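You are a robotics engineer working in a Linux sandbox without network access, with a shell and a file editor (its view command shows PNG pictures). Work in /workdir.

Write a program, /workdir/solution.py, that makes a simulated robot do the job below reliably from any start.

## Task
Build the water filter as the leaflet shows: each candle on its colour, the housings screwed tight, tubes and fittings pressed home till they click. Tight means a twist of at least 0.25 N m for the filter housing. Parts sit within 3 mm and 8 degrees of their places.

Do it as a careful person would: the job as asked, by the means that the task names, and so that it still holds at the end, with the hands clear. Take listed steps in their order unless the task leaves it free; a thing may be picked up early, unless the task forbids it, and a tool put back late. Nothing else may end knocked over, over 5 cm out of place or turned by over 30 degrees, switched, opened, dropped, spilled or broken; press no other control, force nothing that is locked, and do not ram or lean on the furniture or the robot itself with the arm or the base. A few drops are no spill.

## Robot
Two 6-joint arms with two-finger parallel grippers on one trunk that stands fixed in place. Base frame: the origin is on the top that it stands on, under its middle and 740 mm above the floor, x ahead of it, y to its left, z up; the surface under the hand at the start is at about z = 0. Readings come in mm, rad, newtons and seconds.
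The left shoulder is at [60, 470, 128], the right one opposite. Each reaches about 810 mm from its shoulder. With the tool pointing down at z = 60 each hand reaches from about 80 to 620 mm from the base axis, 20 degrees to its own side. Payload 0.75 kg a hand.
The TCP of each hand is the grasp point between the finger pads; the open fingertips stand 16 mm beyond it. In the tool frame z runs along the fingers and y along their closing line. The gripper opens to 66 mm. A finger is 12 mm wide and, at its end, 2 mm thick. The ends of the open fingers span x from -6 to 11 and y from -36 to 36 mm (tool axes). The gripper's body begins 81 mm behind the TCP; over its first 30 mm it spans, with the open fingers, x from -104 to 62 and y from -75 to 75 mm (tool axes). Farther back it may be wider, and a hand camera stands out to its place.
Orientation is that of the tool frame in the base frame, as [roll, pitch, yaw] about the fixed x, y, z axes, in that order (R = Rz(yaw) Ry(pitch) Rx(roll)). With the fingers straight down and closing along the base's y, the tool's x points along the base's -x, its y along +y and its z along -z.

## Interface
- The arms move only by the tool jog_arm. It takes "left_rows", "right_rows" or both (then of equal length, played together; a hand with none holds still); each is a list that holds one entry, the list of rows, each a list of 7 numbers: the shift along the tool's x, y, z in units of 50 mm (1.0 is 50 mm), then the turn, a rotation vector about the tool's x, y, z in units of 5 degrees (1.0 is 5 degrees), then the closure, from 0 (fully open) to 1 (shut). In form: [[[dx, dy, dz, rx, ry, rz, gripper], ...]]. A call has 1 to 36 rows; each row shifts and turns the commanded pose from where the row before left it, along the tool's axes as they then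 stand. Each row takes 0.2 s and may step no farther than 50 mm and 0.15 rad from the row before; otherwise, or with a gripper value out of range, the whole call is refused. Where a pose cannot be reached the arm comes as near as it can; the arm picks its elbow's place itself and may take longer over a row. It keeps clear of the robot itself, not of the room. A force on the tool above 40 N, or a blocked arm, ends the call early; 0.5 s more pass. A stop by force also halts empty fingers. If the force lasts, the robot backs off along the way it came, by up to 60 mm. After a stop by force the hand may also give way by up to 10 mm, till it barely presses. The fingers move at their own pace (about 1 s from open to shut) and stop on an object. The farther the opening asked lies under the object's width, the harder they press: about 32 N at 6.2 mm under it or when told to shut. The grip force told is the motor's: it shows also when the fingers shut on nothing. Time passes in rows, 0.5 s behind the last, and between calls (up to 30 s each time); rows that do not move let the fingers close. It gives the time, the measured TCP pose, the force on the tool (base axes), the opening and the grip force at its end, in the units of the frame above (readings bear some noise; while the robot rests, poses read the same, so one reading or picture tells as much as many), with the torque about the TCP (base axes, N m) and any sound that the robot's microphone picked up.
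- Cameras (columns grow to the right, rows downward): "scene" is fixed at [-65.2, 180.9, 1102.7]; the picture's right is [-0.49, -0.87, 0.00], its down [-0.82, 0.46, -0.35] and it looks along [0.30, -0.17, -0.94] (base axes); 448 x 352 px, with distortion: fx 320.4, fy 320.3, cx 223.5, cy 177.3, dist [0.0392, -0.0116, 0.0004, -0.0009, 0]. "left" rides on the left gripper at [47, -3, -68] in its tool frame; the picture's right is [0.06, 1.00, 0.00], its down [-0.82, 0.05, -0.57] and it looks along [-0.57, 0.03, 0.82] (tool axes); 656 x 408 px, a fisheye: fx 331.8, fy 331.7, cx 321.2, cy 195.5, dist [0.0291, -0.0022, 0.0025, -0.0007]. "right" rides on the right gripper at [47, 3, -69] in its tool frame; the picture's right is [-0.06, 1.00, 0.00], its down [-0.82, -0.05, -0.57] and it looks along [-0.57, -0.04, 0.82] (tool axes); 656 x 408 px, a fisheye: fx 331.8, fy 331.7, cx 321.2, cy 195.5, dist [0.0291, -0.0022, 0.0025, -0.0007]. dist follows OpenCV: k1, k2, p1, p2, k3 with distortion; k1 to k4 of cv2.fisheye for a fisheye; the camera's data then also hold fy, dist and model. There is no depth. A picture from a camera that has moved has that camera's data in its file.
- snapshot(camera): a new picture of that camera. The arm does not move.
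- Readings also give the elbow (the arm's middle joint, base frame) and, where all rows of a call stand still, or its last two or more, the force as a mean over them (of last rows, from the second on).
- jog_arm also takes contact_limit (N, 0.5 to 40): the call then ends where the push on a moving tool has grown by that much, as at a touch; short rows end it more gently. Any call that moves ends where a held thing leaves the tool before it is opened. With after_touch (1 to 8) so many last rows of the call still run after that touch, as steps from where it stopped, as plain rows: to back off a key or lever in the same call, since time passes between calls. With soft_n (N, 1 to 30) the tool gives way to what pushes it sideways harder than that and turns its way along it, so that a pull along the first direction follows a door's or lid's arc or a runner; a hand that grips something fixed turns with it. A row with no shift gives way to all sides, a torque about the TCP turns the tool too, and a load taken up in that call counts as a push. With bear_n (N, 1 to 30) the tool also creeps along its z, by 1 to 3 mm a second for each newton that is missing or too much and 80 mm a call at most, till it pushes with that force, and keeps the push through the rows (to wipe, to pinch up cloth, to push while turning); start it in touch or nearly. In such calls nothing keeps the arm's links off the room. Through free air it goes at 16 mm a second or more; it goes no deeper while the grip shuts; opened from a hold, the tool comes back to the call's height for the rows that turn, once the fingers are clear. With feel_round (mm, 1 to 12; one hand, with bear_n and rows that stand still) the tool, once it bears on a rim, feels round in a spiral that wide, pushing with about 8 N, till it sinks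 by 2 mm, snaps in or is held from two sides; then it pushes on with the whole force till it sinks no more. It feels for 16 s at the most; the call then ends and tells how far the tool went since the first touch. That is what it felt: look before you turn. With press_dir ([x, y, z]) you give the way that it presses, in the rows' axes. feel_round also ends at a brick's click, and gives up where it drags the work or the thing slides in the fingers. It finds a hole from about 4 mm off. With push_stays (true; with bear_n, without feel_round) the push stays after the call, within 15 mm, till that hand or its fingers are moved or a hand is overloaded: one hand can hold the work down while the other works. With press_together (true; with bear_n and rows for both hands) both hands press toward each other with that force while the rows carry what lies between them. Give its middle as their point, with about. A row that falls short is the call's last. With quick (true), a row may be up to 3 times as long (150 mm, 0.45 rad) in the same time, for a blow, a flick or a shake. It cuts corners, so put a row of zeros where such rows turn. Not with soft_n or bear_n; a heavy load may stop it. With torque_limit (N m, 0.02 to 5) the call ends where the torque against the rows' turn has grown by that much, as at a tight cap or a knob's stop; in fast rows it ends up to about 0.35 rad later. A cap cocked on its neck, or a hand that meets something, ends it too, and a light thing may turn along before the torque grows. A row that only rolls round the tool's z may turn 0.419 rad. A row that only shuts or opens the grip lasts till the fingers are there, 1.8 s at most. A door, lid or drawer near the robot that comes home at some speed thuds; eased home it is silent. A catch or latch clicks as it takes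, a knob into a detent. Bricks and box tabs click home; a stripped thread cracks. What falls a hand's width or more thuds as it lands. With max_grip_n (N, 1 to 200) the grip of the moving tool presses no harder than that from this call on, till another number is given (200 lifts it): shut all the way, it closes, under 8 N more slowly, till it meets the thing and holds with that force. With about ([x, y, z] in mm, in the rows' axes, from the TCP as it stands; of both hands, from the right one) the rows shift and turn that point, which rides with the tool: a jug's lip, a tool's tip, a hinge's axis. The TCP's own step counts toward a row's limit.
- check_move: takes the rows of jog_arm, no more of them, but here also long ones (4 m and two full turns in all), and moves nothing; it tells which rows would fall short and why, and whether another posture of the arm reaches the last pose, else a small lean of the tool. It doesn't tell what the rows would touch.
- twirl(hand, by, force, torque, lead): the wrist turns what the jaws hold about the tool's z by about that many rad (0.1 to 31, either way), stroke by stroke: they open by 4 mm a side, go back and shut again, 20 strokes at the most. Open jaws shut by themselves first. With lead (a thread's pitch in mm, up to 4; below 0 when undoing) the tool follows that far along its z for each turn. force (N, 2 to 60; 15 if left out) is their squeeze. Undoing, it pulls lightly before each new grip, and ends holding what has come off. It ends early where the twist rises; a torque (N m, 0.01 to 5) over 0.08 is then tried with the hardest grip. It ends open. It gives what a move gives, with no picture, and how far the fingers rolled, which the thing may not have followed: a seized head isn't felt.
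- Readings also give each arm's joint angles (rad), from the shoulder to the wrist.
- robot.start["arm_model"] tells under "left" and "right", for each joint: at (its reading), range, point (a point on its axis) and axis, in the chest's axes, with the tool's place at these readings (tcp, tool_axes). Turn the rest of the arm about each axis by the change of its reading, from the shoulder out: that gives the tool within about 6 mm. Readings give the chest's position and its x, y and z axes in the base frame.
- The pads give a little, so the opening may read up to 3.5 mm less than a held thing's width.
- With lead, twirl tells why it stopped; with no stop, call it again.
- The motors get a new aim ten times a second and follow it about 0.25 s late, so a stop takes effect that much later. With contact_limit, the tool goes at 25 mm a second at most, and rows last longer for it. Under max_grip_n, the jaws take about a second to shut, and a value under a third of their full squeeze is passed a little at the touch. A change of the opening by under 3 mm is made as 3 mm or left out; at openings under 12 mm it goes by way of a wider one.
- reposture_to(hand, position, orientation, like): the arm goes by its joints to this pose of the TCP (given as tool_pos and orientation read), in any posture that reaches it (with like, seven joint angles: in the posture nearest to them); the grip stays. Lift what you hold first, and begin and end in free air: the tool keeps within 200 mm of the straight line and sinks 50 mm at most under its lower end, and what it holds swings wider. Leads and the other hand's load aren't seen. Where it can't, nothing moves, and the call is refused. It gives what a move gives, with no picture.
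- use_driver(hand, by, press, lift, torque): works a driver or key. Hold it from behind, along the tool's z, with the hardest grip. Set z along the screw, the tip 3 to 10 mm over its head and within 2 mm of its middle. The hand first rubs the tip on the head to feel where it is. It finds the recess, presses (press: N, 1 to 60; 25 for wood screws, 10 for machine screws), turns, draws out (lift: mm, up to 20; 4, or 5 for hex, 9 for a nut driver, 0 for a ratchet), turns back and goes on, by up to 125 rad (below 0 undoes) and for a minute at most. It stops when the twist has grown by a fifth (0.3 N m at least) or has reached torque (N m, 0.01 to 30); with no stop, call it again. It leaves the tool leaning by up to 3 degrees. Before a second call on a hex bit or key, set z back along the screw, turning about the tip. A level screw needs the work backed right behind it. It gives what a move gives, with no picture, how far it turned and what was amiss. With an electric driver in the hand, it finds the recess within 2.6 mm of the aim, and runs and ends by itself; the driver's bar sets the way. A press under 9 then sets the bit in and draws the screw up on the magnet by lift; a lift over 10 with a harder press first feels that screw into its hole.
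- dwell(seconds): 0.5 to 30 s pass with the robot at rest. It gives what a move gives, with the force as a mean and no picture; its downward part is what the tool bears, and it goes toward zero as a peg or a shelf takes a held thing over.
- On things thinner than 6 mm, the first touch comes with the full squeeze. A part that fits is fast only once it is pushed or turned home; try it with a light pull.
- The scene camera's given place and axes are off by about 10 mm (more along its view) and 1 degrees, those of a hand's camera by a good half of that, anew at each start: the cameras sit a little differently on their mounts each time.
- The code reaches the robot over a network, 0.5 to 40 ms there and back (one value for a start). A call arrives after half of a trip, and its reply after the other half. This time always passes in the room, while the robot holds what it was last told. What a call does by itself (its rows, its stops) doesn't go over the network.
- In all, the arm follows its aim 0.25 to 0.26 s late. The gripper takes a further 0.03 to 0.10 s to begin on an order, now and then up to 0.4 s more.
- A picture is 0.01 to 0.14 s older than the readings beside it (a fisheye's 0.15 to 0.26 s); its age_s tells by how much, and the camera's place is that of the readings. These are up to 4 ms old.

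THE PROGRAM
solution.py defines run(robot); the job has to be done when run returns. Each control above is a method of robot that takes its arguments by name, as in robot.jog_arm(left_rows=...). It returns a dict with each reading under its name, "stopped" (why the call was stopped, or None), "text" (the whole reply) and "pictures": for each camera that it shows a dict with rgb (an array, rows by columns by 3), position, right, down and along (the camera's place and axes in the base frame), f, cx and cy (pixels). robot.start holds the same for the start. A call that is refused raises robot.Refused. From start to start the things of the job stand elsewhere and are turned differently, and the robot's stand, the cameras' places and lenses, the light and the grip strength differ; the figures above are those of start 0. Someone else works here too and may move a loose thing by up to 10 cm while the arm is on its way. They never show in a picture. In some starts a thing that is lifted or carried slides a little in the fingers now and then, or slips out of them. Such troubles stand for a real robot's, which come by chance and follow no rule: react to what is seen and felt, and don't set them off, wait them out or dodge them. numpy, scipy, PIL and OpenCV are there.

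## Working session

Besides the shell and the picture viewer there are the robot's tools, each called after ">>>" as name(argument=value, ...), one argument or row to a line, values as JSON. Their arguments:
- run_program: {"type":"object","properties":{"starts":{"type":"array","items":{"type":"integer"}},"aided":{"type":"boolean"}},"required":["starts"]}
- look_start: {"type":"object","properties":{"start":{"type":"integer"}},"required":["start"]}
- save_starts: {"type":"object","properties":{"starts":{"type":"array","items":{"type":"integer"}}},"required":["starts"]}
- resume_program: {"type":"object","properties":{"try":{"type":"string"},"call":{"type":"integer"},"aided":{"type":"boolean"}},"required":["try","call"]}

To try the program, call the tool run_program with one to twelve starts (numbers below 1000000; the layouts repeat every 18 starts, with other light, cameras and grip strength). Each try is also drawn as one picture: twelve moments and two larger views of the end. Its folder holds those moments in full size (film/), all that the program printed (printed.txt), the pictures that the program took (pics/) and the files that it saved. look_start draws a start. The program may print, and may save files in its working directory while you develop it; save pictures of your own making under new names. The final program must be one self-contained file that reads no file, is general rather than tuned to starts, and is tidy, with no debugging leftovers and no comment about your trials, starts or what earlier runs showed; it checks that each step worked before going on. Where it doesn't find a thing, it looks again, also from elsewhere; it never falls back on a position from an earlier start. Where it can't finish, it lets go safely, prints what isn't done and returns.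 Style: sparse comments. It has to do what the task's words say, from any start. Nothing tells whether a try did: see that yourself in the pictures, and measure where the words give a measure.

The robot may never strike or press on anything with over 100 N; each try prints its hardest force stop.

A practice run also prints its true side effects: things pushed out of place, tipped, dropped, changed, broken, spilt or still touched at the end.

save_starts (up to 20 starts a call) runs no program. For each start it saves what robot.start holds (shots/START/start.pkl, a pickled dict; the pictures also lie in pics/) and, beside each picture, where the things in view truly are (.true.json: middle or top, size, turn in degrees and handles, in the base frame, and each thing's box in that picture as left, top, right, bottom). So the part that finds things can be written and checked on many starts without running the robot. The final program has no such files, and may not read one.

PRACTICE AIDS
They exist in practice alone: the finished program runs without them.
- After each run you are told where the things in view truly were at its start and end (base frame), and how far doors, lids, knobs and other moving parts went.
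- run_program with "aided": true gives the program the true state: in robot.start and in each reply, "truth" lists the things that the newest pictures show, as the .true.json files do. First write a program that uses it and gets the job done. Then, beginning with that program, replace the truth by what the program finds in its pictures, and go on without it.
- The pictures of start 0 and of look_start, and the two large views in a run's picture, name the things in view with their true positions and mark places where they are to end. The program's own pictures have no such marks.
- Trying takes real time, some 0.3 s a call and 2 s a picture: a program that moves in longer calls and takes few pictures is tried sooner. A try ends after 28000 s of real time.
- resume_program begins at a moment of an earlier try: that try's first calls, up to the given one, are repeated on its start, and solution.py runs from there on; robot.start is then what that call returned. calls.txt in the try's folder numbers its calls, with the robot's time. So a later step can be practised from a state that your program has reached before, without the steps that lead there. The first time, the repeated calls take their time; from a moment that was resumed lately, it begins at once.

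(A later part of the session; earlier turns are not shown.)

>>> run_program(
  starts=[140,141,142,143,144,145,146,147,148,149,150,151],
  aided=true,
)

```text
start 140: the program ran to its end; ended at 2820 s after 1615 calls; force stops 1, the hardest at 56 N; side effects: none; picture: runs/039_start140/film.png
truly, at the start (base frame, mm): sealing ring middle [361.0, -456.0, 18.0], turned -86.0 degrees; sediment candle middle [405.0, -112.0, 38.0], turned -89.0 degrees; candle bung middle [199.0, -556.0, 14.0], turned -90.0 degrees; sealing ring middle [448.0, -449.0, 18.0], turned -86.0 degrees; carbon candle middle [446.0, -37.0, 38.0], turned -56.0 degrees; candle bung middle [257.0, -556.0, 14.0], turned -90.0 degrees; sealing ring middle [536.0, -443.0, 18.0], turned -86.0 degrees; mineral candle middle [460.0, -101.0, 38.0], turned -77.0 degrees; candle bung middle [315.0, -557.0, 14.0], turned -90.0 degrees; filter housing middle [412.0, -184.0, 50.0], turned -108.0 degrees; filter housing middle [436.0, -280.0, 50.0], turned -101.0 degrees; filter housing middle [440.0, -359.0, 50.0], turned -89.0 degrees; link tube middle [122.0, 101.0, 32.0], turned -95.0 degrees; link tube middle [171.0, 96.0, 32.0], turned -95.0 degrees; inlet elbow middle [263.0, 72.0, 25.0], turned -95.0 degrees; pressure gauge middle [230.0, 117.0, 26.0], turned -95.0 degrees
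truly, at the end (base frame, mm): sealing ring middle [323.0, -102.0, 32.0], turned -32.0 degrees; sediment candle middle [323.0, -102.0, 82.0], turned -90.0 degrees; candle bung middle [323.0, -103.0, 120.0], turned -160.0 degrees; sealing ring middle [320.0, -192.0, 32.0], turned -49.0 degrees; carbon candle middle [320.0, -192.0, 82.0], turned 163.0 degrees; candle bung middle [320.0, -191.0, 120.0], turned -108.0 degrees; sealing ring middle [316.0, -281.0, 32.0], turned -74.0 degrees; mineral candle middle [315.0, -281.0, 82.0], turned 152.0 degrees; candle bung middle [316.0, -281.0, 120.0], turned -108.0 degrees; filter housing middle [319.0, -192.0, 84.0], turned -98.0 degrees; filter housing middle [315.0, -282.0, 84.0], turned -90.0 degrees; filter housing middle [323.0, -102.0, 84.0], turned -94.0 degrees; link tube middle [250.0, -233.0, 57.0], turned 87.0 degrees; link tube middle [254.0, -144.0, 57.0], turned -93.0 degrees; inlet elbow middle [333.0, -40.0, 52.0], turned -148.0 degrees; pressure gauge middle [258.0, -69.0, 51.0], turned -94.0 degrees

start 141: the program ran to its end; ended at 1466 s after 1062 calls; force stops 0; side effects: none; picture: runs/039_start141/film.png
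truly, at the start (base frame, mm): sealing ring middle [284.0, -464.0, 18.0], turned -85.0 degrees; sediment candle middle [392.0, -55.0, 38.0], turned -88.0 degrees; candle bung middle [173.0, -570.0, 14.0], turned -85.0 degrees; sealing ring middle [371.0, -456.0, 18.0], turned -85.0 degrees; carbon candle middle [458.0, 14.0, 38.0], turned -79.0 degrees; candle bung middle [231.0, -565.0, 14.0], turned -85.0 degrees; sealing ring middle [459.0, -447.0, 18.0], turned -85.0 degrees; mineral candle middle [453.0, -42.0, 38.0], turned -90.0 degrees; candle bung middle [288.0, -560.0, 14.0], turned -85.0 degrees; filter housing middle [404.0, -180.0, 50.0], turned -85.0 degrees; filter housing middle [415.0, -257.0, 50.0], turned -97.0 degrees; filter housing middle [457.0, -345.0, 50.0], turned -74.0 degrees; link tube middle [260.0, 119.0, 32.0], turned -87.0 degrees; link tube middle [310.0, 121.0, 32.0], turned -87.0 degrees; inlet elbow middle [404.0, 109.0, 25.0], turned -87.0 degrees; pressure gauge middle [366.0, 150.0, 26.0], turned -87.0 degrees
truly, at the end (base frame, mm): sealing ring middle [306.0, -91.0, 32.0], turned -27.0 degrees; sediment candle middle [305.0, -91.0, 82.0], turned -89.0 degrees; candle bung middle [304.0, -92.0, 120.0], turned -155.0 degrees; sealing ring middle [313.0, -181.0, 32.0], turned -5.0 degrees; carbon candle middle [313.0, -181.0, 82.0], turned -121.0 degrees; candle bung middle [313.0, -181.0, 120.0], turned -95.0 degrees; sealing ring middle [321.0, -270.0, 32.0], turned -36.0 degrees; mineral candle middle [320.0, -271.0, 82.0], turned -100.0 degrees; candle bung middle [321.0, -270.0, 120.0], turned -112.0 degrees; filter housing middle [321.0, -270.0, 84.0], turned -73.0 degrees; filter housing middle [313.0, -181.0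, 84.0], turned -110.0 degrees; filter housing middle [306.0, -91.0, 84.0], turned -42.0 degrees; link tube middle [250.0, -232.0, 57.0], turned -85.0 degrees; link tube middle [243.0, -142.0, 57.0], turned -85.0 degrees; inlet elbow middle [300.0, -26.0, 51.0], turned -86.0 degrees; pressure gauge middle [236.0, -67.0, 51.0], turned -86.0 degrees

start 142: the program ran to its end; ended at 3407 s after 1976 calls; force stops 20, the hardest at 47 N; side effects: none; picture: runs/039_start142/film.png
truly, at the start (base frame, mm): sealing ring middle [255.0, -443.0, 18.0], turned -91.0 degrees; sediment candle middle [393.0, -94.0, 38.0], turned -79.0 degrees; candle bung middle [245.0, -544.0, 14.0], turned -95.0 degrees; sealing ring middle [343.0, -444.0, 18.0], turned -91.0 degrees; carbon candle middle [472.0, -22.0, 38.0], turned -93.0 degrees; candle bung middle [303.0, -549.0, 14.0], turned -95.0 degrees; sealing ring middle [431.0, -446.0, 18.0], turned -91.0 degrees; mineral candle middle [405.0, -26.0, 38.0], turned -86.0 degrees; candle bung middle [361.0, -554.0, 14.0], turned -95.0 degrees; filter housing middle [465.0, -173.0, 50.0], turned -92.0 degrees; filter housing middle [482.0, -256.0, 50.0], turned -82.0 degrees; filter housing middle [456.0, -342.0, 50.0], turned -93.0 degrees; link tube middle [277.0, 146.0, 32.0], turned -93.0 degrees; link tube middle [327.0, 144.0, 32.0], turned -93.0 degrees; inlet elbow middle [419.0, 123.0, 25.0], turned -93.0 degrees; pressure gauge middle [385.0, 167.0, 26.0], turned -93.0 degrees
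truly, at the end (base frame, mm): sealing ring middle [323.0, -75.0, 32.0], turned -38.0 degrees; sediment candle middle [385.0, -170.0, 18.0], turned 2.0 degrees; candle bung middle [116.0, -148.0, 12.0], turned -91.0 degrees; sealing ring middle [326.0, -165.0, 32.0], turned -40.0 degrees; carbon candle middle [325.0, -165.0, 82.0], turned -92.0 degrees; candle bung middle [326.0, -164.0, 120.0], turned -90.0 degrees; sealing ring middle [329.0, -255.0, 32.0], turned -58.0 degrees; mineral candle middle [328.0, -255.0, 82.0], turned -101.0 degrees; candle bung middle [328.0, -256.0, 120.0], turned -119.0 degrees; filter housing middle [329.0, -255.0, 84.0], turned -91.0 degrees; filter housing middle [326.0, -165.0, 84.0], turned -117.0 degrees; filter housing middle [323.0, -75.0, 84.0], turned -53.0 degrees; link tube middle [260.0, -213.0, 57.0], turned -88.0 degrees; link tube middle [257.0, -123.0, 57.0], turned -89.0 degrees; inlet elbow middle [321.0, -10.0, 51.0], turned -87.0 degrees; pressure gauge middle [255.0, -47.0, 51.0], turned -89.0 degrees

start 143: the program ran to its end; ended at 2507 s after 1551 calls; force stops 9, the hardest at 62 N; side effects: none; picture: runs/039_start143/film.png
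truly, at the start (base frame, mm): sealing ring middle [287.0, -469.0, 18.0], turned -91.0 degrees; sediment candle middle [381.0, -118.0, 38.0], turned -94.0 degrees; candle bung middle [228.0, -582.0, 14.0], turned -74.0 degrees; sealing ring middle [375.0, -470.0, 18.0], turned -91.0 degrees; carbon candle middle [280.0, 28.0, 38.0], turned -111.0 degrees; candle bung middle [283.0, -566.0, 14.0], turned -74.0 degrees; sealing ring middle [463.0, -471.0, 18.0], turned -91.0 degrees; mineral candle middle [410.0, -55.0, 38.0], turned -81.0 degrees; candle bung middle [339.0, -550.0, 14.0], turned -74.0 degrees; filter housing middle [405.0, -196.0, 50.0], turned -84.0 degrees; filter housing middle [401.0, -295.0, 50.0], turned -96.0 degrees; filter housing middle [416.0, -381.0, 50.0], turned -88.0 degrees; link tube middle [289.0, 118.0, 32.0], turned -83.0 degrees; link tube middle [339.0, 123.0, 32.0], turned -83.0 degrees; inlet elbow middle [433.0, 118.0, 25.0], turned -83.0 degrees; pressure gauge middle [392.0, 156.0, 26.0], turned -83.0 degrees
truly, at the end (base frame, mm): sealing ring middle [303.0, -97.0, 32.0], turned -3.0 degrees; sediment candle middle [302.0, -97.0, 82.0], turned -175.0 degrees; candle bung middle [302.0, -97.0, 120.0], turned 142.0 degrees; sealing ring middle [306.0, -187.0, 32.0], turned -60.0 degrees; carbon candle middle [306.0, -187.0, 82.0], turned -138.0 degrees; candle bung middle [364.0, -321.0, 12.0], turned -14.0 degrees; sealing ring middle [310.0, -277.0, 32.0], turned -36.0 degrees; mineral candle middle [310.0, -277.0, 82.0], turned -76.0 degrees; candle bung middle [310.0, -277.0, 120.0], turned -102.0 degrees; filter housing middle [306.0, -187.0, 84.0], turned -64.0 degrees; filter housing middle [310.0, -277.0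, 84.0], turned -82.0 degrees; filter housing middle [302.0, -97.0, 84.0], turned -45.0 degrees; link tube middle [241.0, -235.0, 57.0], turned -88.0 degrees; link tube middle [237.0, -145.0, 57.0], turned -88.0 degrees; inlet elbow middle [299.0, -32.0, 51.0], turned -88.0 degrees; pressure gauge middle [234.0, -70.0, 51.0], turned -87.0 degrees

start 144: the program ran to its end; ended at 2281 s after 1502 calls; force stops 1, the hardest at 41 N; side effects: none; picture: runs/039_start144/film.png
truly, at the start (base frame, mm): sealing ring middle [234.0, -460.0, 18.0], turned -86.0 degrees; sediment candle middle [420.0, -96.0, 38.0], turned -89.0 degrees; candle bung middle [254.0, -550.0, 14.0], turned -95.0 degrees; sealing ring middle [322.0, -454.0, 18.0], turned -86.0 degrees; carbon candle middle [335.0, 37.0, 38.0], turned -95.0 degrees; candle bung middle [312.0, -555.0, 14.0], turned -95.0 degrees; sealing ring middle [410.0, -448.0, 18.0], turned -86.0 degrees; mineral candle middle [388.0, -42.0, 38.0], turned -80.0 degrees; candle bung middle [370.0, -560.0, 14.0], turned -95.0 degrees; filter housing middle [407.0, -197.0, 50.0], turned -83.0 degrees; filter housing middle [408.0, -272.0, 50.0], turned -85.0 degrees; filter housing middle [414.0, -374.0, 50.0], turned -91.0 degrees; link tube middle [216.0, 143.0, 32.0], turned -93.0 degrees; link tube middle [266.0, 140.0, 32.0], turned -93.0 degrees; inlet elbow middle [358.0, 119.0, 25.0], turned -93.0 degrees; pressure gauge middle [324.0, 163.0, 26.0], turned -93.0 degrees
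truly, at the end (base frame, mm): sealing ring middle [325.0, -66.0, 32.0], turned 62.0 degrees; sediment candle middle [324.0, -66.0, 82.0], turned -110.0 degrees; candle bung middle [324.0, -66.0, 120.0], turned -4.0 degrees; sealing ring middle [321.0, -156.0, 32.0], turned -52.0 degrees; carbon candle middle [322.0, -156.0, 82.0], turned -112.0 degrees; candle bung middle [321.0, -156.0, 120.0], turned -101.0 degrees; sealing ring middle [319.0, -246.0, 32.0], turned 47.0 degrees; mineral candle middle [319.0, -246.0, 82.0], turned -94.0 degrees; candle bung middle [319.0, -246.0, 120.0], turned -111.0 degrees; filter housing middle [319.0, -246.0, 84.0], turned -71.0 degrees; filter housing middle [322.0, -156.0, 84.0], turned -109.0 degrees; filter housing middle [325.0, -66.0, 84.0], turned -52.0 degrees; link tube middle [254.0, -200.0, 57.0], turned -91.0 degrees; link tube middle [256.0, -110.0, 57.0], turned -92.0 degrees; inlet elbow middle [327.0, -1.0, 51.0], turned -93.0 degrees; pressure gauge middle [259.0, -34.0, 51.0], turned -92.0 degrees

start 145: the program ran to its end; ended at 2815 s after 1733 calls; force stops 2, the hardest at 49 N; side effects: none; picture: runs/039_start145/film.png
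truly, at the start (base frame, mm): sealing ring middle [227.0, -451.0, 18.0], turned -86.0 degrees; sediment candle middle [394.0, -105.0, 38.0], turned -78.0 degrees; candle bung middle [177.0, -569.0, 14.0], turned -71.0 degrees; sealing ring middle [315.0, -445.0, 18.0], turned -86.0 degrees; carbon candle middle [457.0, -18.0, 38.0], turned -93.0 degrees; candle bung middle [232.0, -551.0, 14.0], turned -71.0 degrees; sealing ring middle [403.0, -438.0, 18.0], turned -86.0 degrees; mineral candle middle [373.0, -31.0, 38.0], turned -73.0 degrees; candle bung middle [287.0, -532.0, 14.0], turned -71.0 degrees; filter housing middle [425.0, -173.0, 50.0], turned -96.0 degrees; filter housing middle [394.0, -261.0, 50.0], turned -88.0 degrees; filter housing middle [442.0, -354.0, 50.0], turned -91.0 degrees; link tube middle [124.0, 121.0, 32.0], turned -92.0 degrees; link tube middle [174.0, 120.0, 32.0], turned -92.0 degrees; inlet elbow middle [266.0, 100.0, 25.0], turned -92.0 degrees; pressure gauge middle [231.0, 144.0, 26.0], turned -92.0 degrees
truly, at the end (base frame, mm): sealing ring middle [217.0, -94.0, 32.0], turned -32.0 degrees; sediment candle middle [217.0, -95.0, 82.0], turned 163.0 degrees; candle bung middle [218.0, -94.0, 120.0], turned -140.0 degrees; sealing ring middle [206.0, -184.0, 32.0], turned -42.0 degrees; carbon candle middle [206.0, -184.0, 82.0], turned -140.0 degrees; candle bung middle [207.0, -184.0, 120.0], turned -98.0 degrees; sealing ring middle [194.0, -273.0, 32.0], turned -79.0 degrees; mineral candle middle [195.0, -273.0, 82.0], turned 21.0 degrees; candle bung middle [195.0, -272.0, 120.0], turned -109.0 degrees; filter housing middle [195.0, -273.0, 84.0], turned 99.0 degrees; filter housing middle [217.0, -94.0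, 84.0], turned -68.0 degrees; filter housing middle [206.0, -184.0, 84.0], turned -82.0 degrees; link tube middle [134.0, -220.0, 57.0], turned -97.0 degrees; link tube middle [145.0, -131.0, 57.0], turned -98.0 degrees; inlet elbow middle [225.0, -30.0, 51.0], turned -98.0 degrees; pressure gauge middle [154.0, -56.0, 51.0], turned -98.0 degrees

start 146: the program ran to its end; ended at 4578 s after 2454 calls; force stops 38, the hardest at 54 N; side effects: none; picture: runs/039_start146/film.png
truly, at the start (base frame, mm): sealing ring middle [286.0, -446.0, 18.0], turned -87.0 degrees; sediment candle middle [396.0, -102.0, 38.0], turned -88.0 degrees; candle bung middle [189.0, -528.0, 14.0], turned -90.0 degrees; sealing ring middle [374.0, -441.0, 18.0], turned -87.0 degrees; carbon candle middle [379.0, 38.0, 38.0], turned -84.0 degrees; candle bung middle [247.0, -528.0, 14.0], turned -90.0 degrees; sealing ring middle [462.0, -437.0, 18.0], turned -87.0 degrees; mineral candle middle [372.0, -43.0, 38.0], turned -68.0 degrees; candle bung middle [305.0, -528.0, 14.0], turned -90.0 degrees; filter housing middle [396.0, -170.0, 50.0], turned -101.0 degrees; filter housing middle [400.0, -270.0, 50.0], turned -81.0 degrees; filter housing middle [397.0, -358.0, 50.0], turned -88.0 degrees; link tube middle [117.0, 96.0, 32.0], turned -97.0 degrees; link tube middle [166.0, 90.0, 32.0], turned -97.0 degrees; inlet elbow middle [257.0, 63.0, 25.0], turned -97.0 degrees; pressure gauge middle [226.0, 109.0, 26.0], turned -97.0 degrees
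truly, at the end (base frame, mm): sealing ring middle [88.0, -97.0, 32.0], turned 3.0 degrees; sediment candle middle [88.0, -96.0, 82.0], turned 9.0 degrees; candle bung middle [88.0, -96.0, 120.0], turned -12.0 degrees; sealing ring middle [155.0, -157.0, 32.0], turned -26.0 degrees; carbon candle middle [154.0, -157.0, 82.0], turned -65.0 degrees; candle bung middle [154.0, -156.0, 120.0], turned -67.0 degrees; sealing ring middle [222.0, -217.0, 32.0], turned -12.0 degrees; mineral candle middle [221.0, -217.0, 82.0], turned -25.0 degrees; candle bung middle [221.0, -216.0, 120.0], turned -49.0 degrees; filter housing middle [222.0, -217.0, 84.0], turned -71.0 degrees; filter housing middle [155.0, -157.0, 84.0], turned 65.0 degrees; filter housing middle [88.0, -97.0, 84.0], turned -14.0 degrees; link tube middle [121.0, -209.0, 35.0], turned -98.0 degrees; link tube middle [77.0, -177.0, 57.0], turned -42.0 degrees; inlet elbow middle [230.0, 16.0, 8.0], turned -132.0 degrees; pressure gauge middle [21.0, -126.0, 51.0], turned -43.0 degrees

start 147: the program ran to its end; ended at 1602 s after 1119 calls; force stops 0; side effects: none; picture: runs/039_start147/film.png
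truly, at the start (base frame, mm): sealing ring middle [233.0, -511.0, 18.0], turned -89.0 degrees; sediment candle middle [367.0, -129.0, 38.0], turned -78.0 degrees; candle bung middle [110.0, -595.0, 14.0], turned -88.0 degrees; sealing ring middle [321.0, -510.0, 18.0], turned -89.0 degrees; carbon candle middle [378.0, 0.0, 38.0], turned -85.0 degrees; candle bung middle [168.0, -592.0, 14.0], turned -88.0 degrees; sealing ring middle [409.0, -509.0, 18.0], turned -89.0 degrees; mineral candle middle [440.0, -130.0, 38.0], turned -69.0 degrees; candle bung middle [226.0, -590.0, 14.0], turned -88.0 degrees; filter housing middle [419.0, -222.0, 50.0], turned -108.0 degrees; filter housing middle [411.0, -320.0, 50.0], turned -66.0 degrees; filter housing middle [406.0, -429.0, 50.0], turned -89.0 degrees; link tube middle [161.0, 108.0, 32.0], turned -88.0 degrees; link tube middle [211.0, 110.0, 32.0], turned -88.0 degrees; inlet elbow middle [304.0, 97.0, 25.0], turned -88.0 degrees; pressure gauge middle [267.0, 137.0, 26.0], turned -88.0 degrees
truly, at the end (base frame, mm): sediment candle middle [276.0, -115.0, 82.0], turned -137.0 degrees; candle bung middle [276.0, -115.0, 120.0], turned -45.0 degrees; carbon candle middle [274.0, -204.0, 82.0], turned -101.0 degrees; candle bung middle [274.0, -204.0, 120.0], turned -74.0 degrees; mineral candle middle [271.0, -294.0, 82.0], turned -74.0 degrees; candle bung middle [272.0, -294.0, 120.0], turned -23.0 degrees; filter housing middle [272.0, -294.0, 84.0], turned -102.0 degrees; filter housing middle [274.0, -204.0, 84.0], turned -41.0 degrees; filter housing middle [276.0, -114.0, 84.0], turned -46.0 degrees; link tube middle [206.0, -248.0, 57.0], turned -92.0 degrees; link tube middle [208.0, -158.0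, 57.0], turned -92.0 degrees; inlet elbow middle [278.0, -49.0, 51.0], turned -91.0 degrees; pressure gauge middle [210.0, -82.0, 51.0], turned -92.0 degrees; filter spout middle [268.0, -383.0, 113.0], turned -94.0 degrees; flow knob middle [204.0, -322.0, 46.0], turned -28.0 degrees; green baby bottle middle [351.0, 476.0, 52.0], turned -91.0 degrees

start 148: the program ran to its end; ended at 2349 s after 1501 calls; force stops 9, the hardest at 44 N; side effects: none; picture: runs/039_start148/film.png
truly, at the start (base frame, mm): sealing ring middle [240.0, -451.0, 18.0], turned -97.0 degrees; sediment candle middle [389.0, -117.0, 38.0], turned -97.0 degrees; candle bung middle [164.0, -557.0, 14.0], turned -94.0 degrees; sealing ring middle [328.0, -461.0, 18.0], turned -97.0 degrees; carbon candle middle [378.0, 23.0, 38.0], turned -95.0 degrees; candle bung middle [222.0, -562.0, 14.0], turned -94.0 degrees; sealing ring middle [415.0, -472.0, 18.0], turned -97.0 degrees; mineral candle middle [423.0, -37.0, 38.0], turned -102.0 degrees; candle bung middle [280.0, -566.0, 14.0], turned -94.0 degrees; filter housing middle [408.0, -197.0, 50.0], turned -85.0 degrees; filter housing middle [405.0, -275.0, 50.0], turned -98.0 degrees; filter housing middle [451.0, -357.0, 50.0], turned -88.0 degrees; link tube middle [231.0, 116.0, 32.0], turned -87.0 degrees; link tube middle [281.0, 119.0, 32.0], turned -87.0 degrees; inlet elbow middle [374.0, 107.0, 25.0], turned -87.0 degrees; pressure gauge middle [336.0, 148.0, 26.0], turned -87.0 degrees
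truly, at the end (base frame, mm): sealing ring middle [299.0, -87.0, 32.0], turned -28.0 degrees; sediment candle middle [299.0, -87.0, 82.0], turned 64.0 degrees; candle bung middle [299.0, -86.0, 120.0], turned 0.0 degrees; sealing ring middle [300.0, -177.0, 32.0], turned -44.0 degrees; carbon candle middle [300.0, -177.0, 82.0], turned -92.0 degrees; candle bung middle [299.0, -177.0, 120.0], turned -108.0 degrees; sealing ring middle [301.0, -266.0, 32.0], turned -59.0 degrees; mineral candle middle [301.0, -266.0, 82.0], turned -102.0 degrees; candle bung middle [301.0, -266.0, 120.0], turned -124.0 degrees; filter housing middle [301.0, -267.0, 84.0], turned -81.0 degrees; filter housing middle [299.0, -87.0, 84.0], turned -86.0 degrees; filter housing middle [300.0, -177.0, 84.0], turned -65.0 degrees; link tube middle [234.0, -223.0, 57.0], turned -89.0 degrees; link tube middle [233.0, -132.0, 57.0], turned 91.0 degrees; inlet elbow middle [298.0, -22.0, 51.0], turned -89.0 degrees; pressure gauge middle [232.0, -58.0, 51.0], turned -88.0 degrees

start 149: the program ran to its end; ended at 2669 s after 1678 calls; force stops 0; side effects: none; picture: runs/039_start149/film.png
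truly, at the start (base frame, mm): sealing ring middle [293.0, -440.0, 18.0], turned -84.0 degrees; sediment candle middle [453.0, -64.0, 38.0], turned -83.0 degrees; candle bung middle [252.0, -543.0, 14.0], turned -72.0 degrees; sealing ring middle [381.0, -430.0, 18.0], turned -84.0 degrees; carbon candle middle [429.0, 81.0, 38.0], turned -58.0 degrees; candle bung middle [307.0, -525.0, 14.0], turned -72.0 degrees; sealing ring middle [468.0, -420.0, 18.0], turned -84.0 degrees; mineral candle middle [437.0, -1.0, 38.0], turned -68.0 degrees; candle bung middle [362.0, -508.0, 14.0], turned -72.0 degrees; filter housing middle [424.0, -158.0, 50.0], turned -69.0 degrees; filter housing middle [467.0, -248.0, 50.0], turned -95.0 degrees; filter housing middle [458.0, -341.0, 50.0], turned -94.0 degrees; link tube middle [285.0, 169.0, 32.0], turned -87.0 degrees; link tube middle [335.0, 171.0, 32.0], turned -87.0 degrees; inlet elbow middle [429.0, 159.0, 25.0], turned -87.0 degrees; pressure gauge middle [391.0, 199.0, 26.0], turned -87.0 degrees
truly, at the end (base frame, mm): sealing ring middle [316.0, -69.0, 32.0], turned -28.0 degrees; sediment candle middle [316.0, -68.0, 82.0], turned -70.0 degrees; candle bung middle [316.0, -69.0, 120.0], turned 172.0 degrees; sealing ring middle [326.0, -158.0, 32.0], turned -42.0 degrees; carbon candle middle [325.0, -158.0, 82.0], turned 170.0 degrees; candle bung middle [325.0, -159.0, 120.0], turned -128.0 degrees; sealing ring middle [335.0, -248.0, 32.0], turned -22.0 degrees; mineral candle middle [334.0, -247.0, 82.0], turned 151.0 degrees; candle bung middle [335.0, -247.0, 120.0], turned -100.0 degrees; filter housing middle [334.0, -247.0, 84.0], turned 30.0 degrees; filter housing middle [325.0, -158.0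, 84.0], turned -68.0 degrees; filter housing middle [316.0, -68.0, 84.0], turned -63.0 degrees; link tube middle [263.0, -209.0, 57.0], turned 96.0 degrees; link tube middle [254.0, -120.0, 57.0], turned -85.0 degrees; inlet elbow middle [310.0, -4.0, 51.0], turned -84.0 degrees; pressure gauge middle [247.0, -45.0, 51.0], turned -80.0 degrees

start 150: the program ran to its end; ended at 1698 s after 1184 calls; force stops 0; side effects: none; picture: runs/039_start150/film.png
truly, at the start (base frame, mm): sealing ring middle [277.0, -460.0, 18.0], turned -84.0 degrees; sediment candle middle [381.0, -113.0, 38.0], turned -82.0 degrees; candle bung middle [191.0, -537.0, 14.0], turned -84.0 degrees; sealing ring middle [365.0, -451.0, 18.0], turned -84.0 degrees; carbon candle middle [374.0, 44.0, 38.0], turned -123.0 degrees; candle bung middle [249.0, -531.0, 14.0], turned -84.0 degrees; sealing ring middle [453.0, -443.0, 18.0], turned -84.0 degrees; mineral candle middle [390.0, -42.0, 38.0], turned -73.0 degrees; candle bung middle [306.0, -525.0, 14.0], turned -84.0 degrees; filter housing middle [410.0, -183.0, 50.0], turned -83.0 degrees; filter housing middle [412.0, -263.0, 50.0], turned -90.0 degrees; filter housing middle [417.0, -367.0, 50.0], turned -79.0 degrees; link tube middle [84.0, 80.0, 32.0], turned -90.0 degrees; link tube middle [134.0, 79.0, 32.0], turned -90.0 degrees; inlet elbow middle [227.0, 62.0, 25.0], turned -90.0 degrees; pressure gauge middle [191.0, 104.0, 26.0], turned -90.0 degrees
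truly, at the end (base frame, mm): sealing ring middle [294.0, -80.0, 32.0], turned -14.0 degrees; sediment candle middle [294.0, -80.0, 82.0], turned -121.0 degrees; candle bung middle [294.0, -80.0, 120.0], turned 53.0 degrees; sealing ring middle [302.0, -169.0, 32.0], turned -52.0 degrees; carbon candle middle [301.0, -169.0, 82.0], turned -149.0 degrees; candle bung middle [302.0, -169.0, 120.0], turned -73.0 degrees; sealing ring middle [309.0, -259.0, 32.0], turned 26.0 degrees; mineral candle middle [309.0, -259.0, 82.0], turned -97.0 degrees; candle bung middle [309.0, -258.0, 120.0], turned -102.0 degrees; filter housing middle [309.0, -259.0, 84.0], turned -101.0 degrees; filter housing middle [302.0, -169.0, 84.0], turned -104.0 degrees; filter housing middle [294.0, -79.0, 84.0], turned -39.0 degrees; link tube middle [238.0, -219.0, 57.0], turned 95.0 degrees; link tube middle [231.0, -130.0, 57.0], turned -85.0 degrees; inlet elbow middle [289.0, -14.0, 51.0], turned -86.0 degrees; pressure gauge middle [225.0, -55.0, 51.0], turned -86.0 degrees

start 151: the program ran to its end; ended at 1767 s after 1214 calls; force stops 0; side effects: none; picture: runs/039_start151/film.png
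truly, at the start (base frame, mm): sealing ring middle [255.0, -472.0, 18.0], turned -94.0 degrees; sediment candle middle [434.0, -120.0, 38.0], turned -97.0 degrees; candle bung middle [235.0, -553.0, 14.0], turned -91.0 degrees; sealing ring middle [343.0, -479.0, 18.0], turned -94.0 degrees; carbon candle middle [416.0, 15.0, 38.0], turned -101.0 degrees; candle bung middle [293.0, -554.0, 14.0], turned -91.0 degrees; sealing ring middle [430.0, -485.0, 18.0], turned -94.0 degrees; mineral candle middle [420.0, -56.0, 38.0], turned -114.0 degrees; candle bung middle [351.0, -555.0, 14.0], turned -91.0 degrees; filter housing middle [431.0, -192.0, 50.0], turned -86.0 degrees; filter housing middle [428.0, -268.0, 50.0], turned -92.0 degrees; filter housing middle [404.0, -389.0, 50.0], turned -119.0 degrees; link tube middle [272.0, 102.0, 32.0], turned -88.0 degrees; link tube middle [322.0, 104.0, 32.0], turned -88.0 degrees; inlet elbow middle [416.0, 91.0, 25.0], turned -88.0 degrees; pressure gauge middle [378.0, 132.0, 26.0], turned -88.0 degrees
truly, at the end (base frame, mm): sealing ring middle [304.0, -90.0, 32.0], turned -45.0 degrees; sediment candle middle [304.0, -90.0, 82.0], turned -120.0 degrees; candle bung middle [304.0, -89.0, 120.0], turned -2.0 degrees; sealing ring middle [303.0, -180.0, 32.0], turned -43.0 degrees; carbon candle middle [302.0, -180.0, 82.0], turned -115.0 degrees; candle bung middle [302.0, -180.0, 120.0], turned -77.0 degrees; sealing ring middle [300.0, -270.0, 32.0], turned 34.0 degrees; mineral candle middle [300.0, -270.0, 82.0], turned -164.0 degrees; candle bung middle [301.0, -271.0, 120.0], turned -92.0 degrees; filter housing middle [301.0, -270.0, 84.0], turned 137.0 degrees; filter housing middle [302.0, -180.0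, 84.0], turned -114.0 degrees; filter housing middle [304.0, -90.0, 84.0], turned -84.0 degrees; link tube middle [235.0, -225.0, 57.0], turned -91.0 degrees; link tube middle [236.0, -135.0, 57.0], turned -91.0 degrees; inlet elbow middle [305.0, -25.0, 51.0], turned -92.0 degrees; pressure gauge middle [238.0, -59.0, 51.0], turned -92.0 degrees
```

```bash
cd /workdir && cat ds.py && python3 ds.py 039 | cut -c1-260
```

```text
import sys,glob,re,collections
S=collections.defaultdict(list); other=[]
for d in sorted(glob.glob('runs/%s*'%sys.argv[1]),key=lambda d:int(d.split('start')[1])):
    L=open(d+'/log.txt').read(); s=d.split('start')[1]
    for sec in L.split('===== ')[1:]:
        name=re.match(r'[a-z ]+',sec)[0].strip(); n=re.search(r'\d+',sec)[0]; fl='FAILED' in sec
        tr=[t.replace('the ','').replace(name,'').strip()[:14] for t in re.findall(r'TROUBLE \d+ (.*)',sec) if t!='dropped']
        tr=','.join('%s*%d'%kv if kv[1]>1 else kv[0] for kv in collections.Counter(tr).items())+' TB'*('Traceback' in sec)
        end=re.findall(r'STATE (\d+)',sec); c=int(end[0])-int(n) if end else 0
        if 'FORCED DROP' in sec or 'left the tool' in sec: S[name.split()[-1]].append((fl,'%s@%s'%(s,n)+('[%s]'%tr if tr else '')))
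        elif fl or tr: other.append('%s %s@%s[%s]%s'%(name.split()[-1],s,n,tr,'FAIL'*fl))
for k,v in S.items(): print(k,'ok %d/%d'%(sum(not f for f,_ in v),len(v)),*[t for f,t in v if not f and '[' in t],'\n   FAIL',*[t for f,t in v if f])
print('OTHER',*other)
candle ok 10/11 140@198[there is no cl*4,hand does not ,head is not wh] 
   FAIL 142@239[hand does not *15]
tube ok 10/11 142@1453[hand does not *2,left arm was s*4] 148@997[hand does not *9] 
   FAIL 146@752[hand does not *14,right arm was ]
gauge ok 3/3 140@1056[is not where i,no  is found,right arm was ] 144@1083[right arm was ,hand does not *2,head is not wh] 
   FAIL
elbow ok 1/2 
   FAIL 146@1292[hand does not *14,left arm was s]
ring ok 10/10 141@158[right arm was ] 148@147[is not in fing] 149@64[no  is found,is not in fing] 
   FAIL
bung ok 4/6 147@490[hand does not ] 
   FAIL 142@699[right arm was ] 143@505[right arm was *7]
spout ok 5/5 
   FAIL
housing ok 6/6 144@611[right arm was ,does not come ] 145@884[right arm was ] 
   FAIL
knob ok 1/2 143@1162[does not go in*3,a pose is out *2] 
   FAIL 146@2052[head is not wh*11,right arm was *5]
OTHER candle 140@393[no  stands rea] spout 140@1420[spout is not w] spout 140@1430[spout is not w] spout 142@1868[a pose is out *2] knob 142@1933[is not where i] tube 143@970[is not in fing] candle 145@438[no  stands rea] spout 145@1199[sits badly in *2,a pose
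```

```bash
cd /workdir && cat sec.py; python3 ds.py 039 | tail -1 | cut -c240-900; python3 sec.py 142@239 | head -50 | cut -c1-200
```

```text
import sys,glob,re
for a in sys.argv[1:]:
    s,n=a.split('@'); L=open(sorted(glob.glob('runs/*_start'+s))[-1]+'/log.txt').read()
    sec=[x for x in L.split('===== ')[1:] if int(re.search(r'\d+',x)[0])<=int(n)][-1]
    t='\n'.join(l for l in sec.split('\n') if not l.startswith((' sought',' head ',' spare',' track','   tight',' turn',' down',' width')) and 'check_move' not in l)
    t=re.sub(r'(\d\.\d)\d+',r'\1',t); t=re.sub(r' +',' ',t).replace('.0,',',').replace('.0]',']')
    print('==',s,t[:3800])
ts badly in *2,a pose is out ,is not in fing,no  is found*3,right arm was ]FAIL knob 145@1654[right arm was ,head is not wh] spout 146@1654[head is not wh,sits badly in ,right arm was *3,no  is found*3]FAIL candle 149@722[no  stands rea] knob 150@1139[is not where i]
== 142 cream candle 239 265.7
 plan right 1 lean 10 from [ 0.1 0.1 -0.9] to [ 0.0 0.1 -0.9] 36.5
 at [-0.0 -0.3 -0.2 -0.1 0.7 -0.1] [0.8 0.9 3.4]
 #252 t=284 jog_arm ['heard: thud']
 FORCED DROP 252 [352.5 -84.3 146.3]
 TROUBLE 253 dropped
 lies 267 [ 377.7 -131.8 20.4] 89.9 1.9 423 504 TRUE [381, -170] z[-5, 42] tilt 90 yaw 5.0
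 relay? 261.4 114.2
 plan right 114 lean 105 from [ 0.0 -0.2 -0.9] to [-0.3 0.1 -0.9] 36.5
 #274 t=330 jog_arm stopped in row 8 (right hand): the force on the tool passed its limit at 42 N (the readings are from after the stop) []
 at [ 1.3 -0.7 24.8 -1.1 1.1 0.2] [-3. -3.2 0. ]
 TROUBLE 274 the hand does not get to the cream candle
 lies 289 [ 384.2 -206.2 19.4] 90.0 0.9 428 511 TRUE [381, -170] z[-5, 42] tilt 90 yaw 5.0
 relay? 157.3 148.3
 plan right 148 lean 75 from [ 0.0 -0.2 -0.9] to [-0.2 0.3 -0.9] 36.5
 #296 t=377 jog_arm stopped in row 7 (right hand): the force on the tool passed its limit at 43 N (the readings are from after the stop) []
 at [ 2.9 -1. 26.0 -1.3 1.1 0.7] [-1.8 -2.4 -0.1]
 TROUBLE 296 the hand does not get to the cream candle
 lies 311 [ 384.4 -206.3 19.9] 90.0 1.4 450 522 TRUE [381, -170] z[-5, 42] tilt 90 yaw 5.0
 relay? 148.0 160.2
 plan right 148 lean 50 from [ 0.0 -0.6 -0.7] to [ 0.6 -0.3 -0.6] 36.5
 #319 t=432 jog_arm stopped in row 13 (right hand): the force on the tool passed its limit at 41 N (the readings are from after the stop) []
 at [ 0.1 0.2 32.1 3.2 -2.2 0.1] [-4.1 -7.9 -0.9]
 TROUBLE 319 the hand does not get to the cream candle
 lies 335 [ 375.1 -131.9 18.6] 89.9 0.1 428 464 TRUE [379, -170] z[-7, 43] tilt 90 yaw 4.0
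 relay? 271.8 148.4
 plan right 148 lean 105 from [ 0.0 -0.2 -0.9] to [-0.3 -0.0 -0.9] 36.5
 #342 t=487 jog_arm stopped in row 9 (right hand): the force on the tool passed its limit at 42 N (the readings are from after the stop) []
 at [ 0.8 0.9 25.7 0.8 -0.9 0.1] [-1.7 -2.2 0.5]
 TROUBLE 342 the hand does not get to the cream candle
 lies 358 [ 380.2 -206.6 18.8] 89.9 0.3 418 458 TRUE [379, -170] z[-7, 43] tilt 90 yaw 4.0
 relay? 168.0 163.7
 plan right 164 lean 75 from [ 0.0 -0.2 -0.9] to [ 0.2 -0.1 -0.9] 36.5
 #365 t=546 jog_arm stopped in row 9 (right hand): the force on the tool passed its limit at 44 N (the readings are from after the stop) []
 at [ 1.3 -1.4 25.8 -1.0 1.1 0.6] [-3.3 -2.7 1.2]
 TROUBLE 365 the hand does not get to the cream candle
 lies 381 [ 380.2 -206.5 18.9 ] 90.0 0.3 423 456 TRUE [379, -170] z[-7, 43] tilt 90 yaw 4.0
 relay? 168.0 178.6
 plan right 168 lean 50 from [ 0.0 -0.6 -0.7] to [ 0.6 -0.3 -0.6] 36.5
 #388 t=598 jog_arm stopped in row 11 (right hand): the force on the tool passed its limit at 40 N (the readings are from after the stop) []
 at [-0.1 4.1 33.0 2.7 -2.1 0] [ -7.4 -10.4 -0.6]
 TROUBLE 388 the hand does not get to the cream candle
 lies 404 [ 380.2 -206.5 18.8] 89.9 0.3 419 457 TRUE [379, -170] z[-7, 43] tilt 90 yaw 4.0
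 relay? 184.4 179.8
 plan right 180 lean 75 from [ 0.0 -0.2 -0.9] to [ 0.2 -0.1 -0.9] 36.5
 #411 t=660 jog_arm stopped in row 9 (right hand): the force on the tool passed its limit at 45 N (the readings are from after the stop) []
 at [-0.2 -0.8 25.7 -0.7 1.1 -0.1] [-3.9 -5. -1.2]
 TROUBLE 411 the hand does not get to the cream candle
 lies 427 [ 374.7 -131.7 18.7] 89.9 0.2 424 461 TRUE [379, -170] z[-7, 43] tilt 90 yaw 4.0
 relay? 264.0 165.2
```

```bash
cd /workdir && python3 sec.py 146@752 | head -32 | cut -c1-170; python3 sec.py 148@997 | head -28 | cut -c1-170; python3 sec.py 143@505 | head -30 | cut -c1-170
```

```text
== 146 tube 752 1097.9
 plan right 5 lean 22 from [ 0.2 0.3 -0.9] to [ 0.1 0.3 -0.9] 9
 at [ 0.9 -0.4 -0.3 -0.2 -0.2 0] [-0.4 -3.2 1.1]
 FORCED DROP 769 [ 229.4 -212. 67.7 ]
 TROUBLE 770 dropped
 lies 786 [ 242.3 -197.4 43.9] 100.8 26.8 445 534 TRUE [253, -215] z[28, 51] tilt 99 yaw -129.0
 relay? inf 194.6
 plan right 195 lean 130 from [ 0.4 -0.2 -0.8] to [ 0.5 -0.4 -0.7] 9
 #793 t=1173 jog_arm stopped in row 5 (right hand): the force on the tool passed its limit at 44 N (the readings are from after the stop) []
 at [-0.6 1.6 16.5 -1.1 -0.0 0.5] [-1.1 -1.4 2. ]
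 TROUBLE 793 the hand does not get to the tube
 lies 808 [ 242.2 -197.6 43.8] 100.6 26.8 458 530 TRUE [253, -215] z[28, 51] tilt 99 yaw -129.0
 relay? inf 204.0
 plan right 204 lean 140 from [ 0.5 -0.3 -0.7] to [ 0.6 -0.4 -0.6] 9
 #815 t=1221 jog_arm stopped in row 2 (right hand): the force on the tool passed its limit at 45 N (the readings are from after the stop) []
 at [-0.1 -1.3 25.1 1.5 -0.4 0.3] [-0.4 -2.7 0.3]
 TROUBLE 815 the hand does not get to the tube
 lies 830 [ 242.1 -197.5 43.8] 100.6 26.8 431 530 TRUE [253, -215] z[28, 51] tilt 99 yaw -129.0
 relay? inf 207.7
 plan right 208 lean 130 from [ 0.4 -0.2 -0.8] to [ 0.5 -0.4 -0.7] 9
 #837 t=1273 jog_arm stopped in row 2 (right hand): the force on the tool passed its limit at 46 N (the readings are from after the stop) []
 at [ 2.0 0.9 23.2 -1.3 0.3 1.1] [-1.7 -4.3 3. ]
 TROUBLE 837 the hand does not get to the tube
 lies 852 [ 242.0 -197.5 43.9] 100.6 27.0 460 533 TRUE [253, -215] z[28, 51] tilt 99 yaw -129.0
 relay? inf 218.3
 plan right 218 lean 140 from [ 0.5 -0.3 -0.7] to [ 0.6 0.4 -0.6] 9
 #859 t=1322 jog_arm stopped in row 4 (right hand): the force on the tool passed its limit at 45 N (the readings are from after the stop) []
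 at [ 0.4 -0.9 24.9 1.8 -0.3 0.9] [-0.9 -4.1 0. ]
 TROUBLE 859 the hand does not get to the tube
 lies 874 [ 242.3 -197.6 43.5] 100.5 26.7 435 529 TRUE [253, -215] z[28, 50] tilt 98 yaw -129.0
 relay? inf 226.5
 plan right 227 lean 130 from [ 0.4 -0.2 -0.8] to [ 0.5 0.3 -0.7] 9
== 148 tube 997 1432.4
 plan right 10 lean 22 from [ 0.1 0.3 -0.9] to [ 0.1 0.3 -0.9] 9
 at [ 0.6 0.4 0.3 -0.1 -0.0 -0.3] [-3.5 -7.7 -0.2]
 FORCED DROP 1010 [ 237.3 -102.4 63.6 ]
 TROUBLE 1011 dropped
 lies 1027 [234.3 44.1 3.8 ] 89.9 -1.2 500 573 TRUE [265, 42] z[0, 10] tilt 90 yaw 89.0
 relay? 295.4 71.5
 plan left 72 lean 90 from [ 0. -0. -1.] to [-0. -0. -1.] 9
 #1035 t=1506 jog_arm stopped in row 9 (left hand): the force on the tool passed its limit at 44 N (the readings are from after the stop) []
 at [ 4.4 4.8 20.7 -1.6 1.1 0.2] [-0.1 0.1 1.9]
 TROUBLE 1035 the hand does not get to the tube
 lies 1050 [234.2 41.5 4.2] 89.9 -0.7 392 594 TRUE [266, 40] z[0, 10] tilt 90 yaw 92.0
 relay? inf 72.8
 plan left 73 lean 90 from [ 0. 0. -1.] to [-0. -0. -1.] 9
 #1057 t=1555 jog_arm stopped in row 9 (left hand): the force on the tool passed its limit at 43 N (the readings are from after the stop) []
 at [-3.5 -4.5 20.3 1.6 -0.9 -0.4] [-3. 4.1 0.5]
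 TROUBLE 1057 the hand does not get to the tube
 lies 1072 [234.9 36.9 4.4] 90.0 -0.5 445 595 TRUE [266, 36] z[0, 10] tilt 90 yaw 92.0
 relay? inf 183.8
 plan left 184 lean 120 from [ 0.5 0.0 -0.8] to [ 0.1 -0.4 -0.8] 9
 #1079 t=1599 jog_arm stopped in row 10 (left hand): the force on the tool passed its limit at 40 N (the readings are from after the stop) []
 at [10.1 9.3 19.4 -2.2 1.5 -0.3] [-1.4 2. 0.8]
 TROUBLE 1079 the hand does not get to the tube
 lies 1094 [236.0 30.7 4.7] 90.0 -0.2 432 596 TRUE [268, 30] z[0, 10] tilt 90 yaw 93.0
 relay? 392.5 131.6
 plan left 132 lean 105 from [ 0.2 0.0 -0.9] to [ 0.0 -0.2 -0.9] 9
 #1101 t=1643 jog_arm stopped in row 10 (left hand): the force on the tool passed its limit at 40 N (the readings are from after the stop) []
 at [ 3.6 8.5 21.1 -1.9 0.9 0] [-1.2 4.1 0.8]
== 143 bung 505 628.4
 plan right 14 lean 15 from [-0.1 -0.2 -0.9] to [-0.1 -0.1 -0.9] 22.5
 at [ 0.1 -0.0 0.2 -0.1 -0.1 0.3] [1. 2. 3.2]
 #518 t=647 jog_arm ['heard: thud']
 FORCED DROP 518 [ 337.8 -258.3 137.6]
 TROUBLE 519 dropped
 lies 534 [ 360.1 -319.5 12.2] 89.9 0.2 212 307 TRUE [364, -319] z[-3, 26] tilt 90 yaw -7.0
 relay? inf 205.0
 plan right 205 lean 75 from [-0.3 -0.2 -0.9] to [ 0.3 -0.2 -0.9 ] 22.5
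 #535 t=691 jog_arm stopped in row 8 (right hand): the force on the tool passed its limit at 50 N (the readings are from after the stop) []
 TROUBLE 535 the right arm was stopped on its way
 lies 551 [ 359.8 -319.5 12.2] 89.9 0.2 196 306 TRUE [364, -319] z[-3, 26] tilt 90 yaw -7.0
 relay? inf 219.4
 plan right 219 lean 90 from [-0.3 0.0 -0.9] to [ 0.5 -0.4 -0.7] 22.5
 #552 t=739 jog_arm stopped in row 8 (right hand): the force on the tool passed its limit at 49 N (the readings are from after the stop) []
 TROUBLE 552 the right arm was stopped on its way
 lies 568 [ 359.9 -319.0 12.1] 89.9 0.1 202 323 TRUE [364, -319] z[-3, 26] tilt 90 yaw -7.0
 relay? inf 211.9
 plan right 212 lean 75 from [-0.3 -0.2 -0.9] to [ 0.3 -0.3 -0.8] 22.5
 #569 t=786 jog_arm stopped in row 8 (right hand): the force on the tool passed its limit at 62 N (the readings are from after the stop) []
 TROUBLE 569 the right arm was stopped on its way
 lies 585 [ 359.9 -319.8 12.4] 89.9 0.4 180 305 TRUE [364, -319] z[-3, 26] tilt 90 yaw -7.0
 relay? inf 230.6
 plan right 231 lean 75 from [-0.3 -0.2 -0.9] to [ 0.3 -0.2 -0.9 ] 22.5
 #586 t=831 jog_arm stopped in row 9 (right hand): the force on the tool passed its limit at 50 N (the readings are from after the stop) []
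 TROUBLE 586 the right arm was stopped on its way
 lies 602 [ 359.9 -319.4 12.1] 89.9 0.1 189 308 TRUE [364, -319] z[-3, 26] tilt 90 yaw -7.0
 relay? inf 235.0
 plan right 235 lean 90 from [-0.3 0.0 -0.9] to [-0.3 -0.6 -0.7] 22.5
 #603 t=882 jog_arm stopped in row 34 (right hand): the force on the tool passed its limit at 49 N (the readings are from after the stop) []
```

```bash
cd /workdir && cat sh.py; python3 sec.py 146@1292 | grep -m3 -E 'lies|plan' | cut -c1-170; python3 sh.py 3 146/786 148/1027 143/534 142/267 143/531 146/$(python3 sec.py 146@1292 | grep -m1 lies | awk '{print $2}')
```

```text
from off import *
import sys
def pic(a):
    s,n=a.split('/'); run=sorted(glob.glob('runs/*_start'+s))[-1]
    n=min(k for k in (int(f[-8:-4]) for f in glob.glob(run+'/p[0-9]*.pkl')) if k>=int(n)); p=P(run[5:],n); p.n='%s/%d'%(s,n); return p
if __name__=='__main__': mont([show(pic(a)) for a in sys.argv[2:]],int(sys.argv[1]),'v/a.png',min(1,2.5/int(sys.argv[1])))
 plan left 3 lean 10 from [-0.0 -0.2 -0.9] to [ 0. -0.1 -0.9] 15
 lies 1323 [215.9 32.0 7.3] 90.0 -0.6 195 415 TRUE [228, 25] z[0, 16] tilt 90 yaw -128.0
 plan left 144 lean 90 from [-0. 0. -1.] to [ 0. 0. -1.] 30
```

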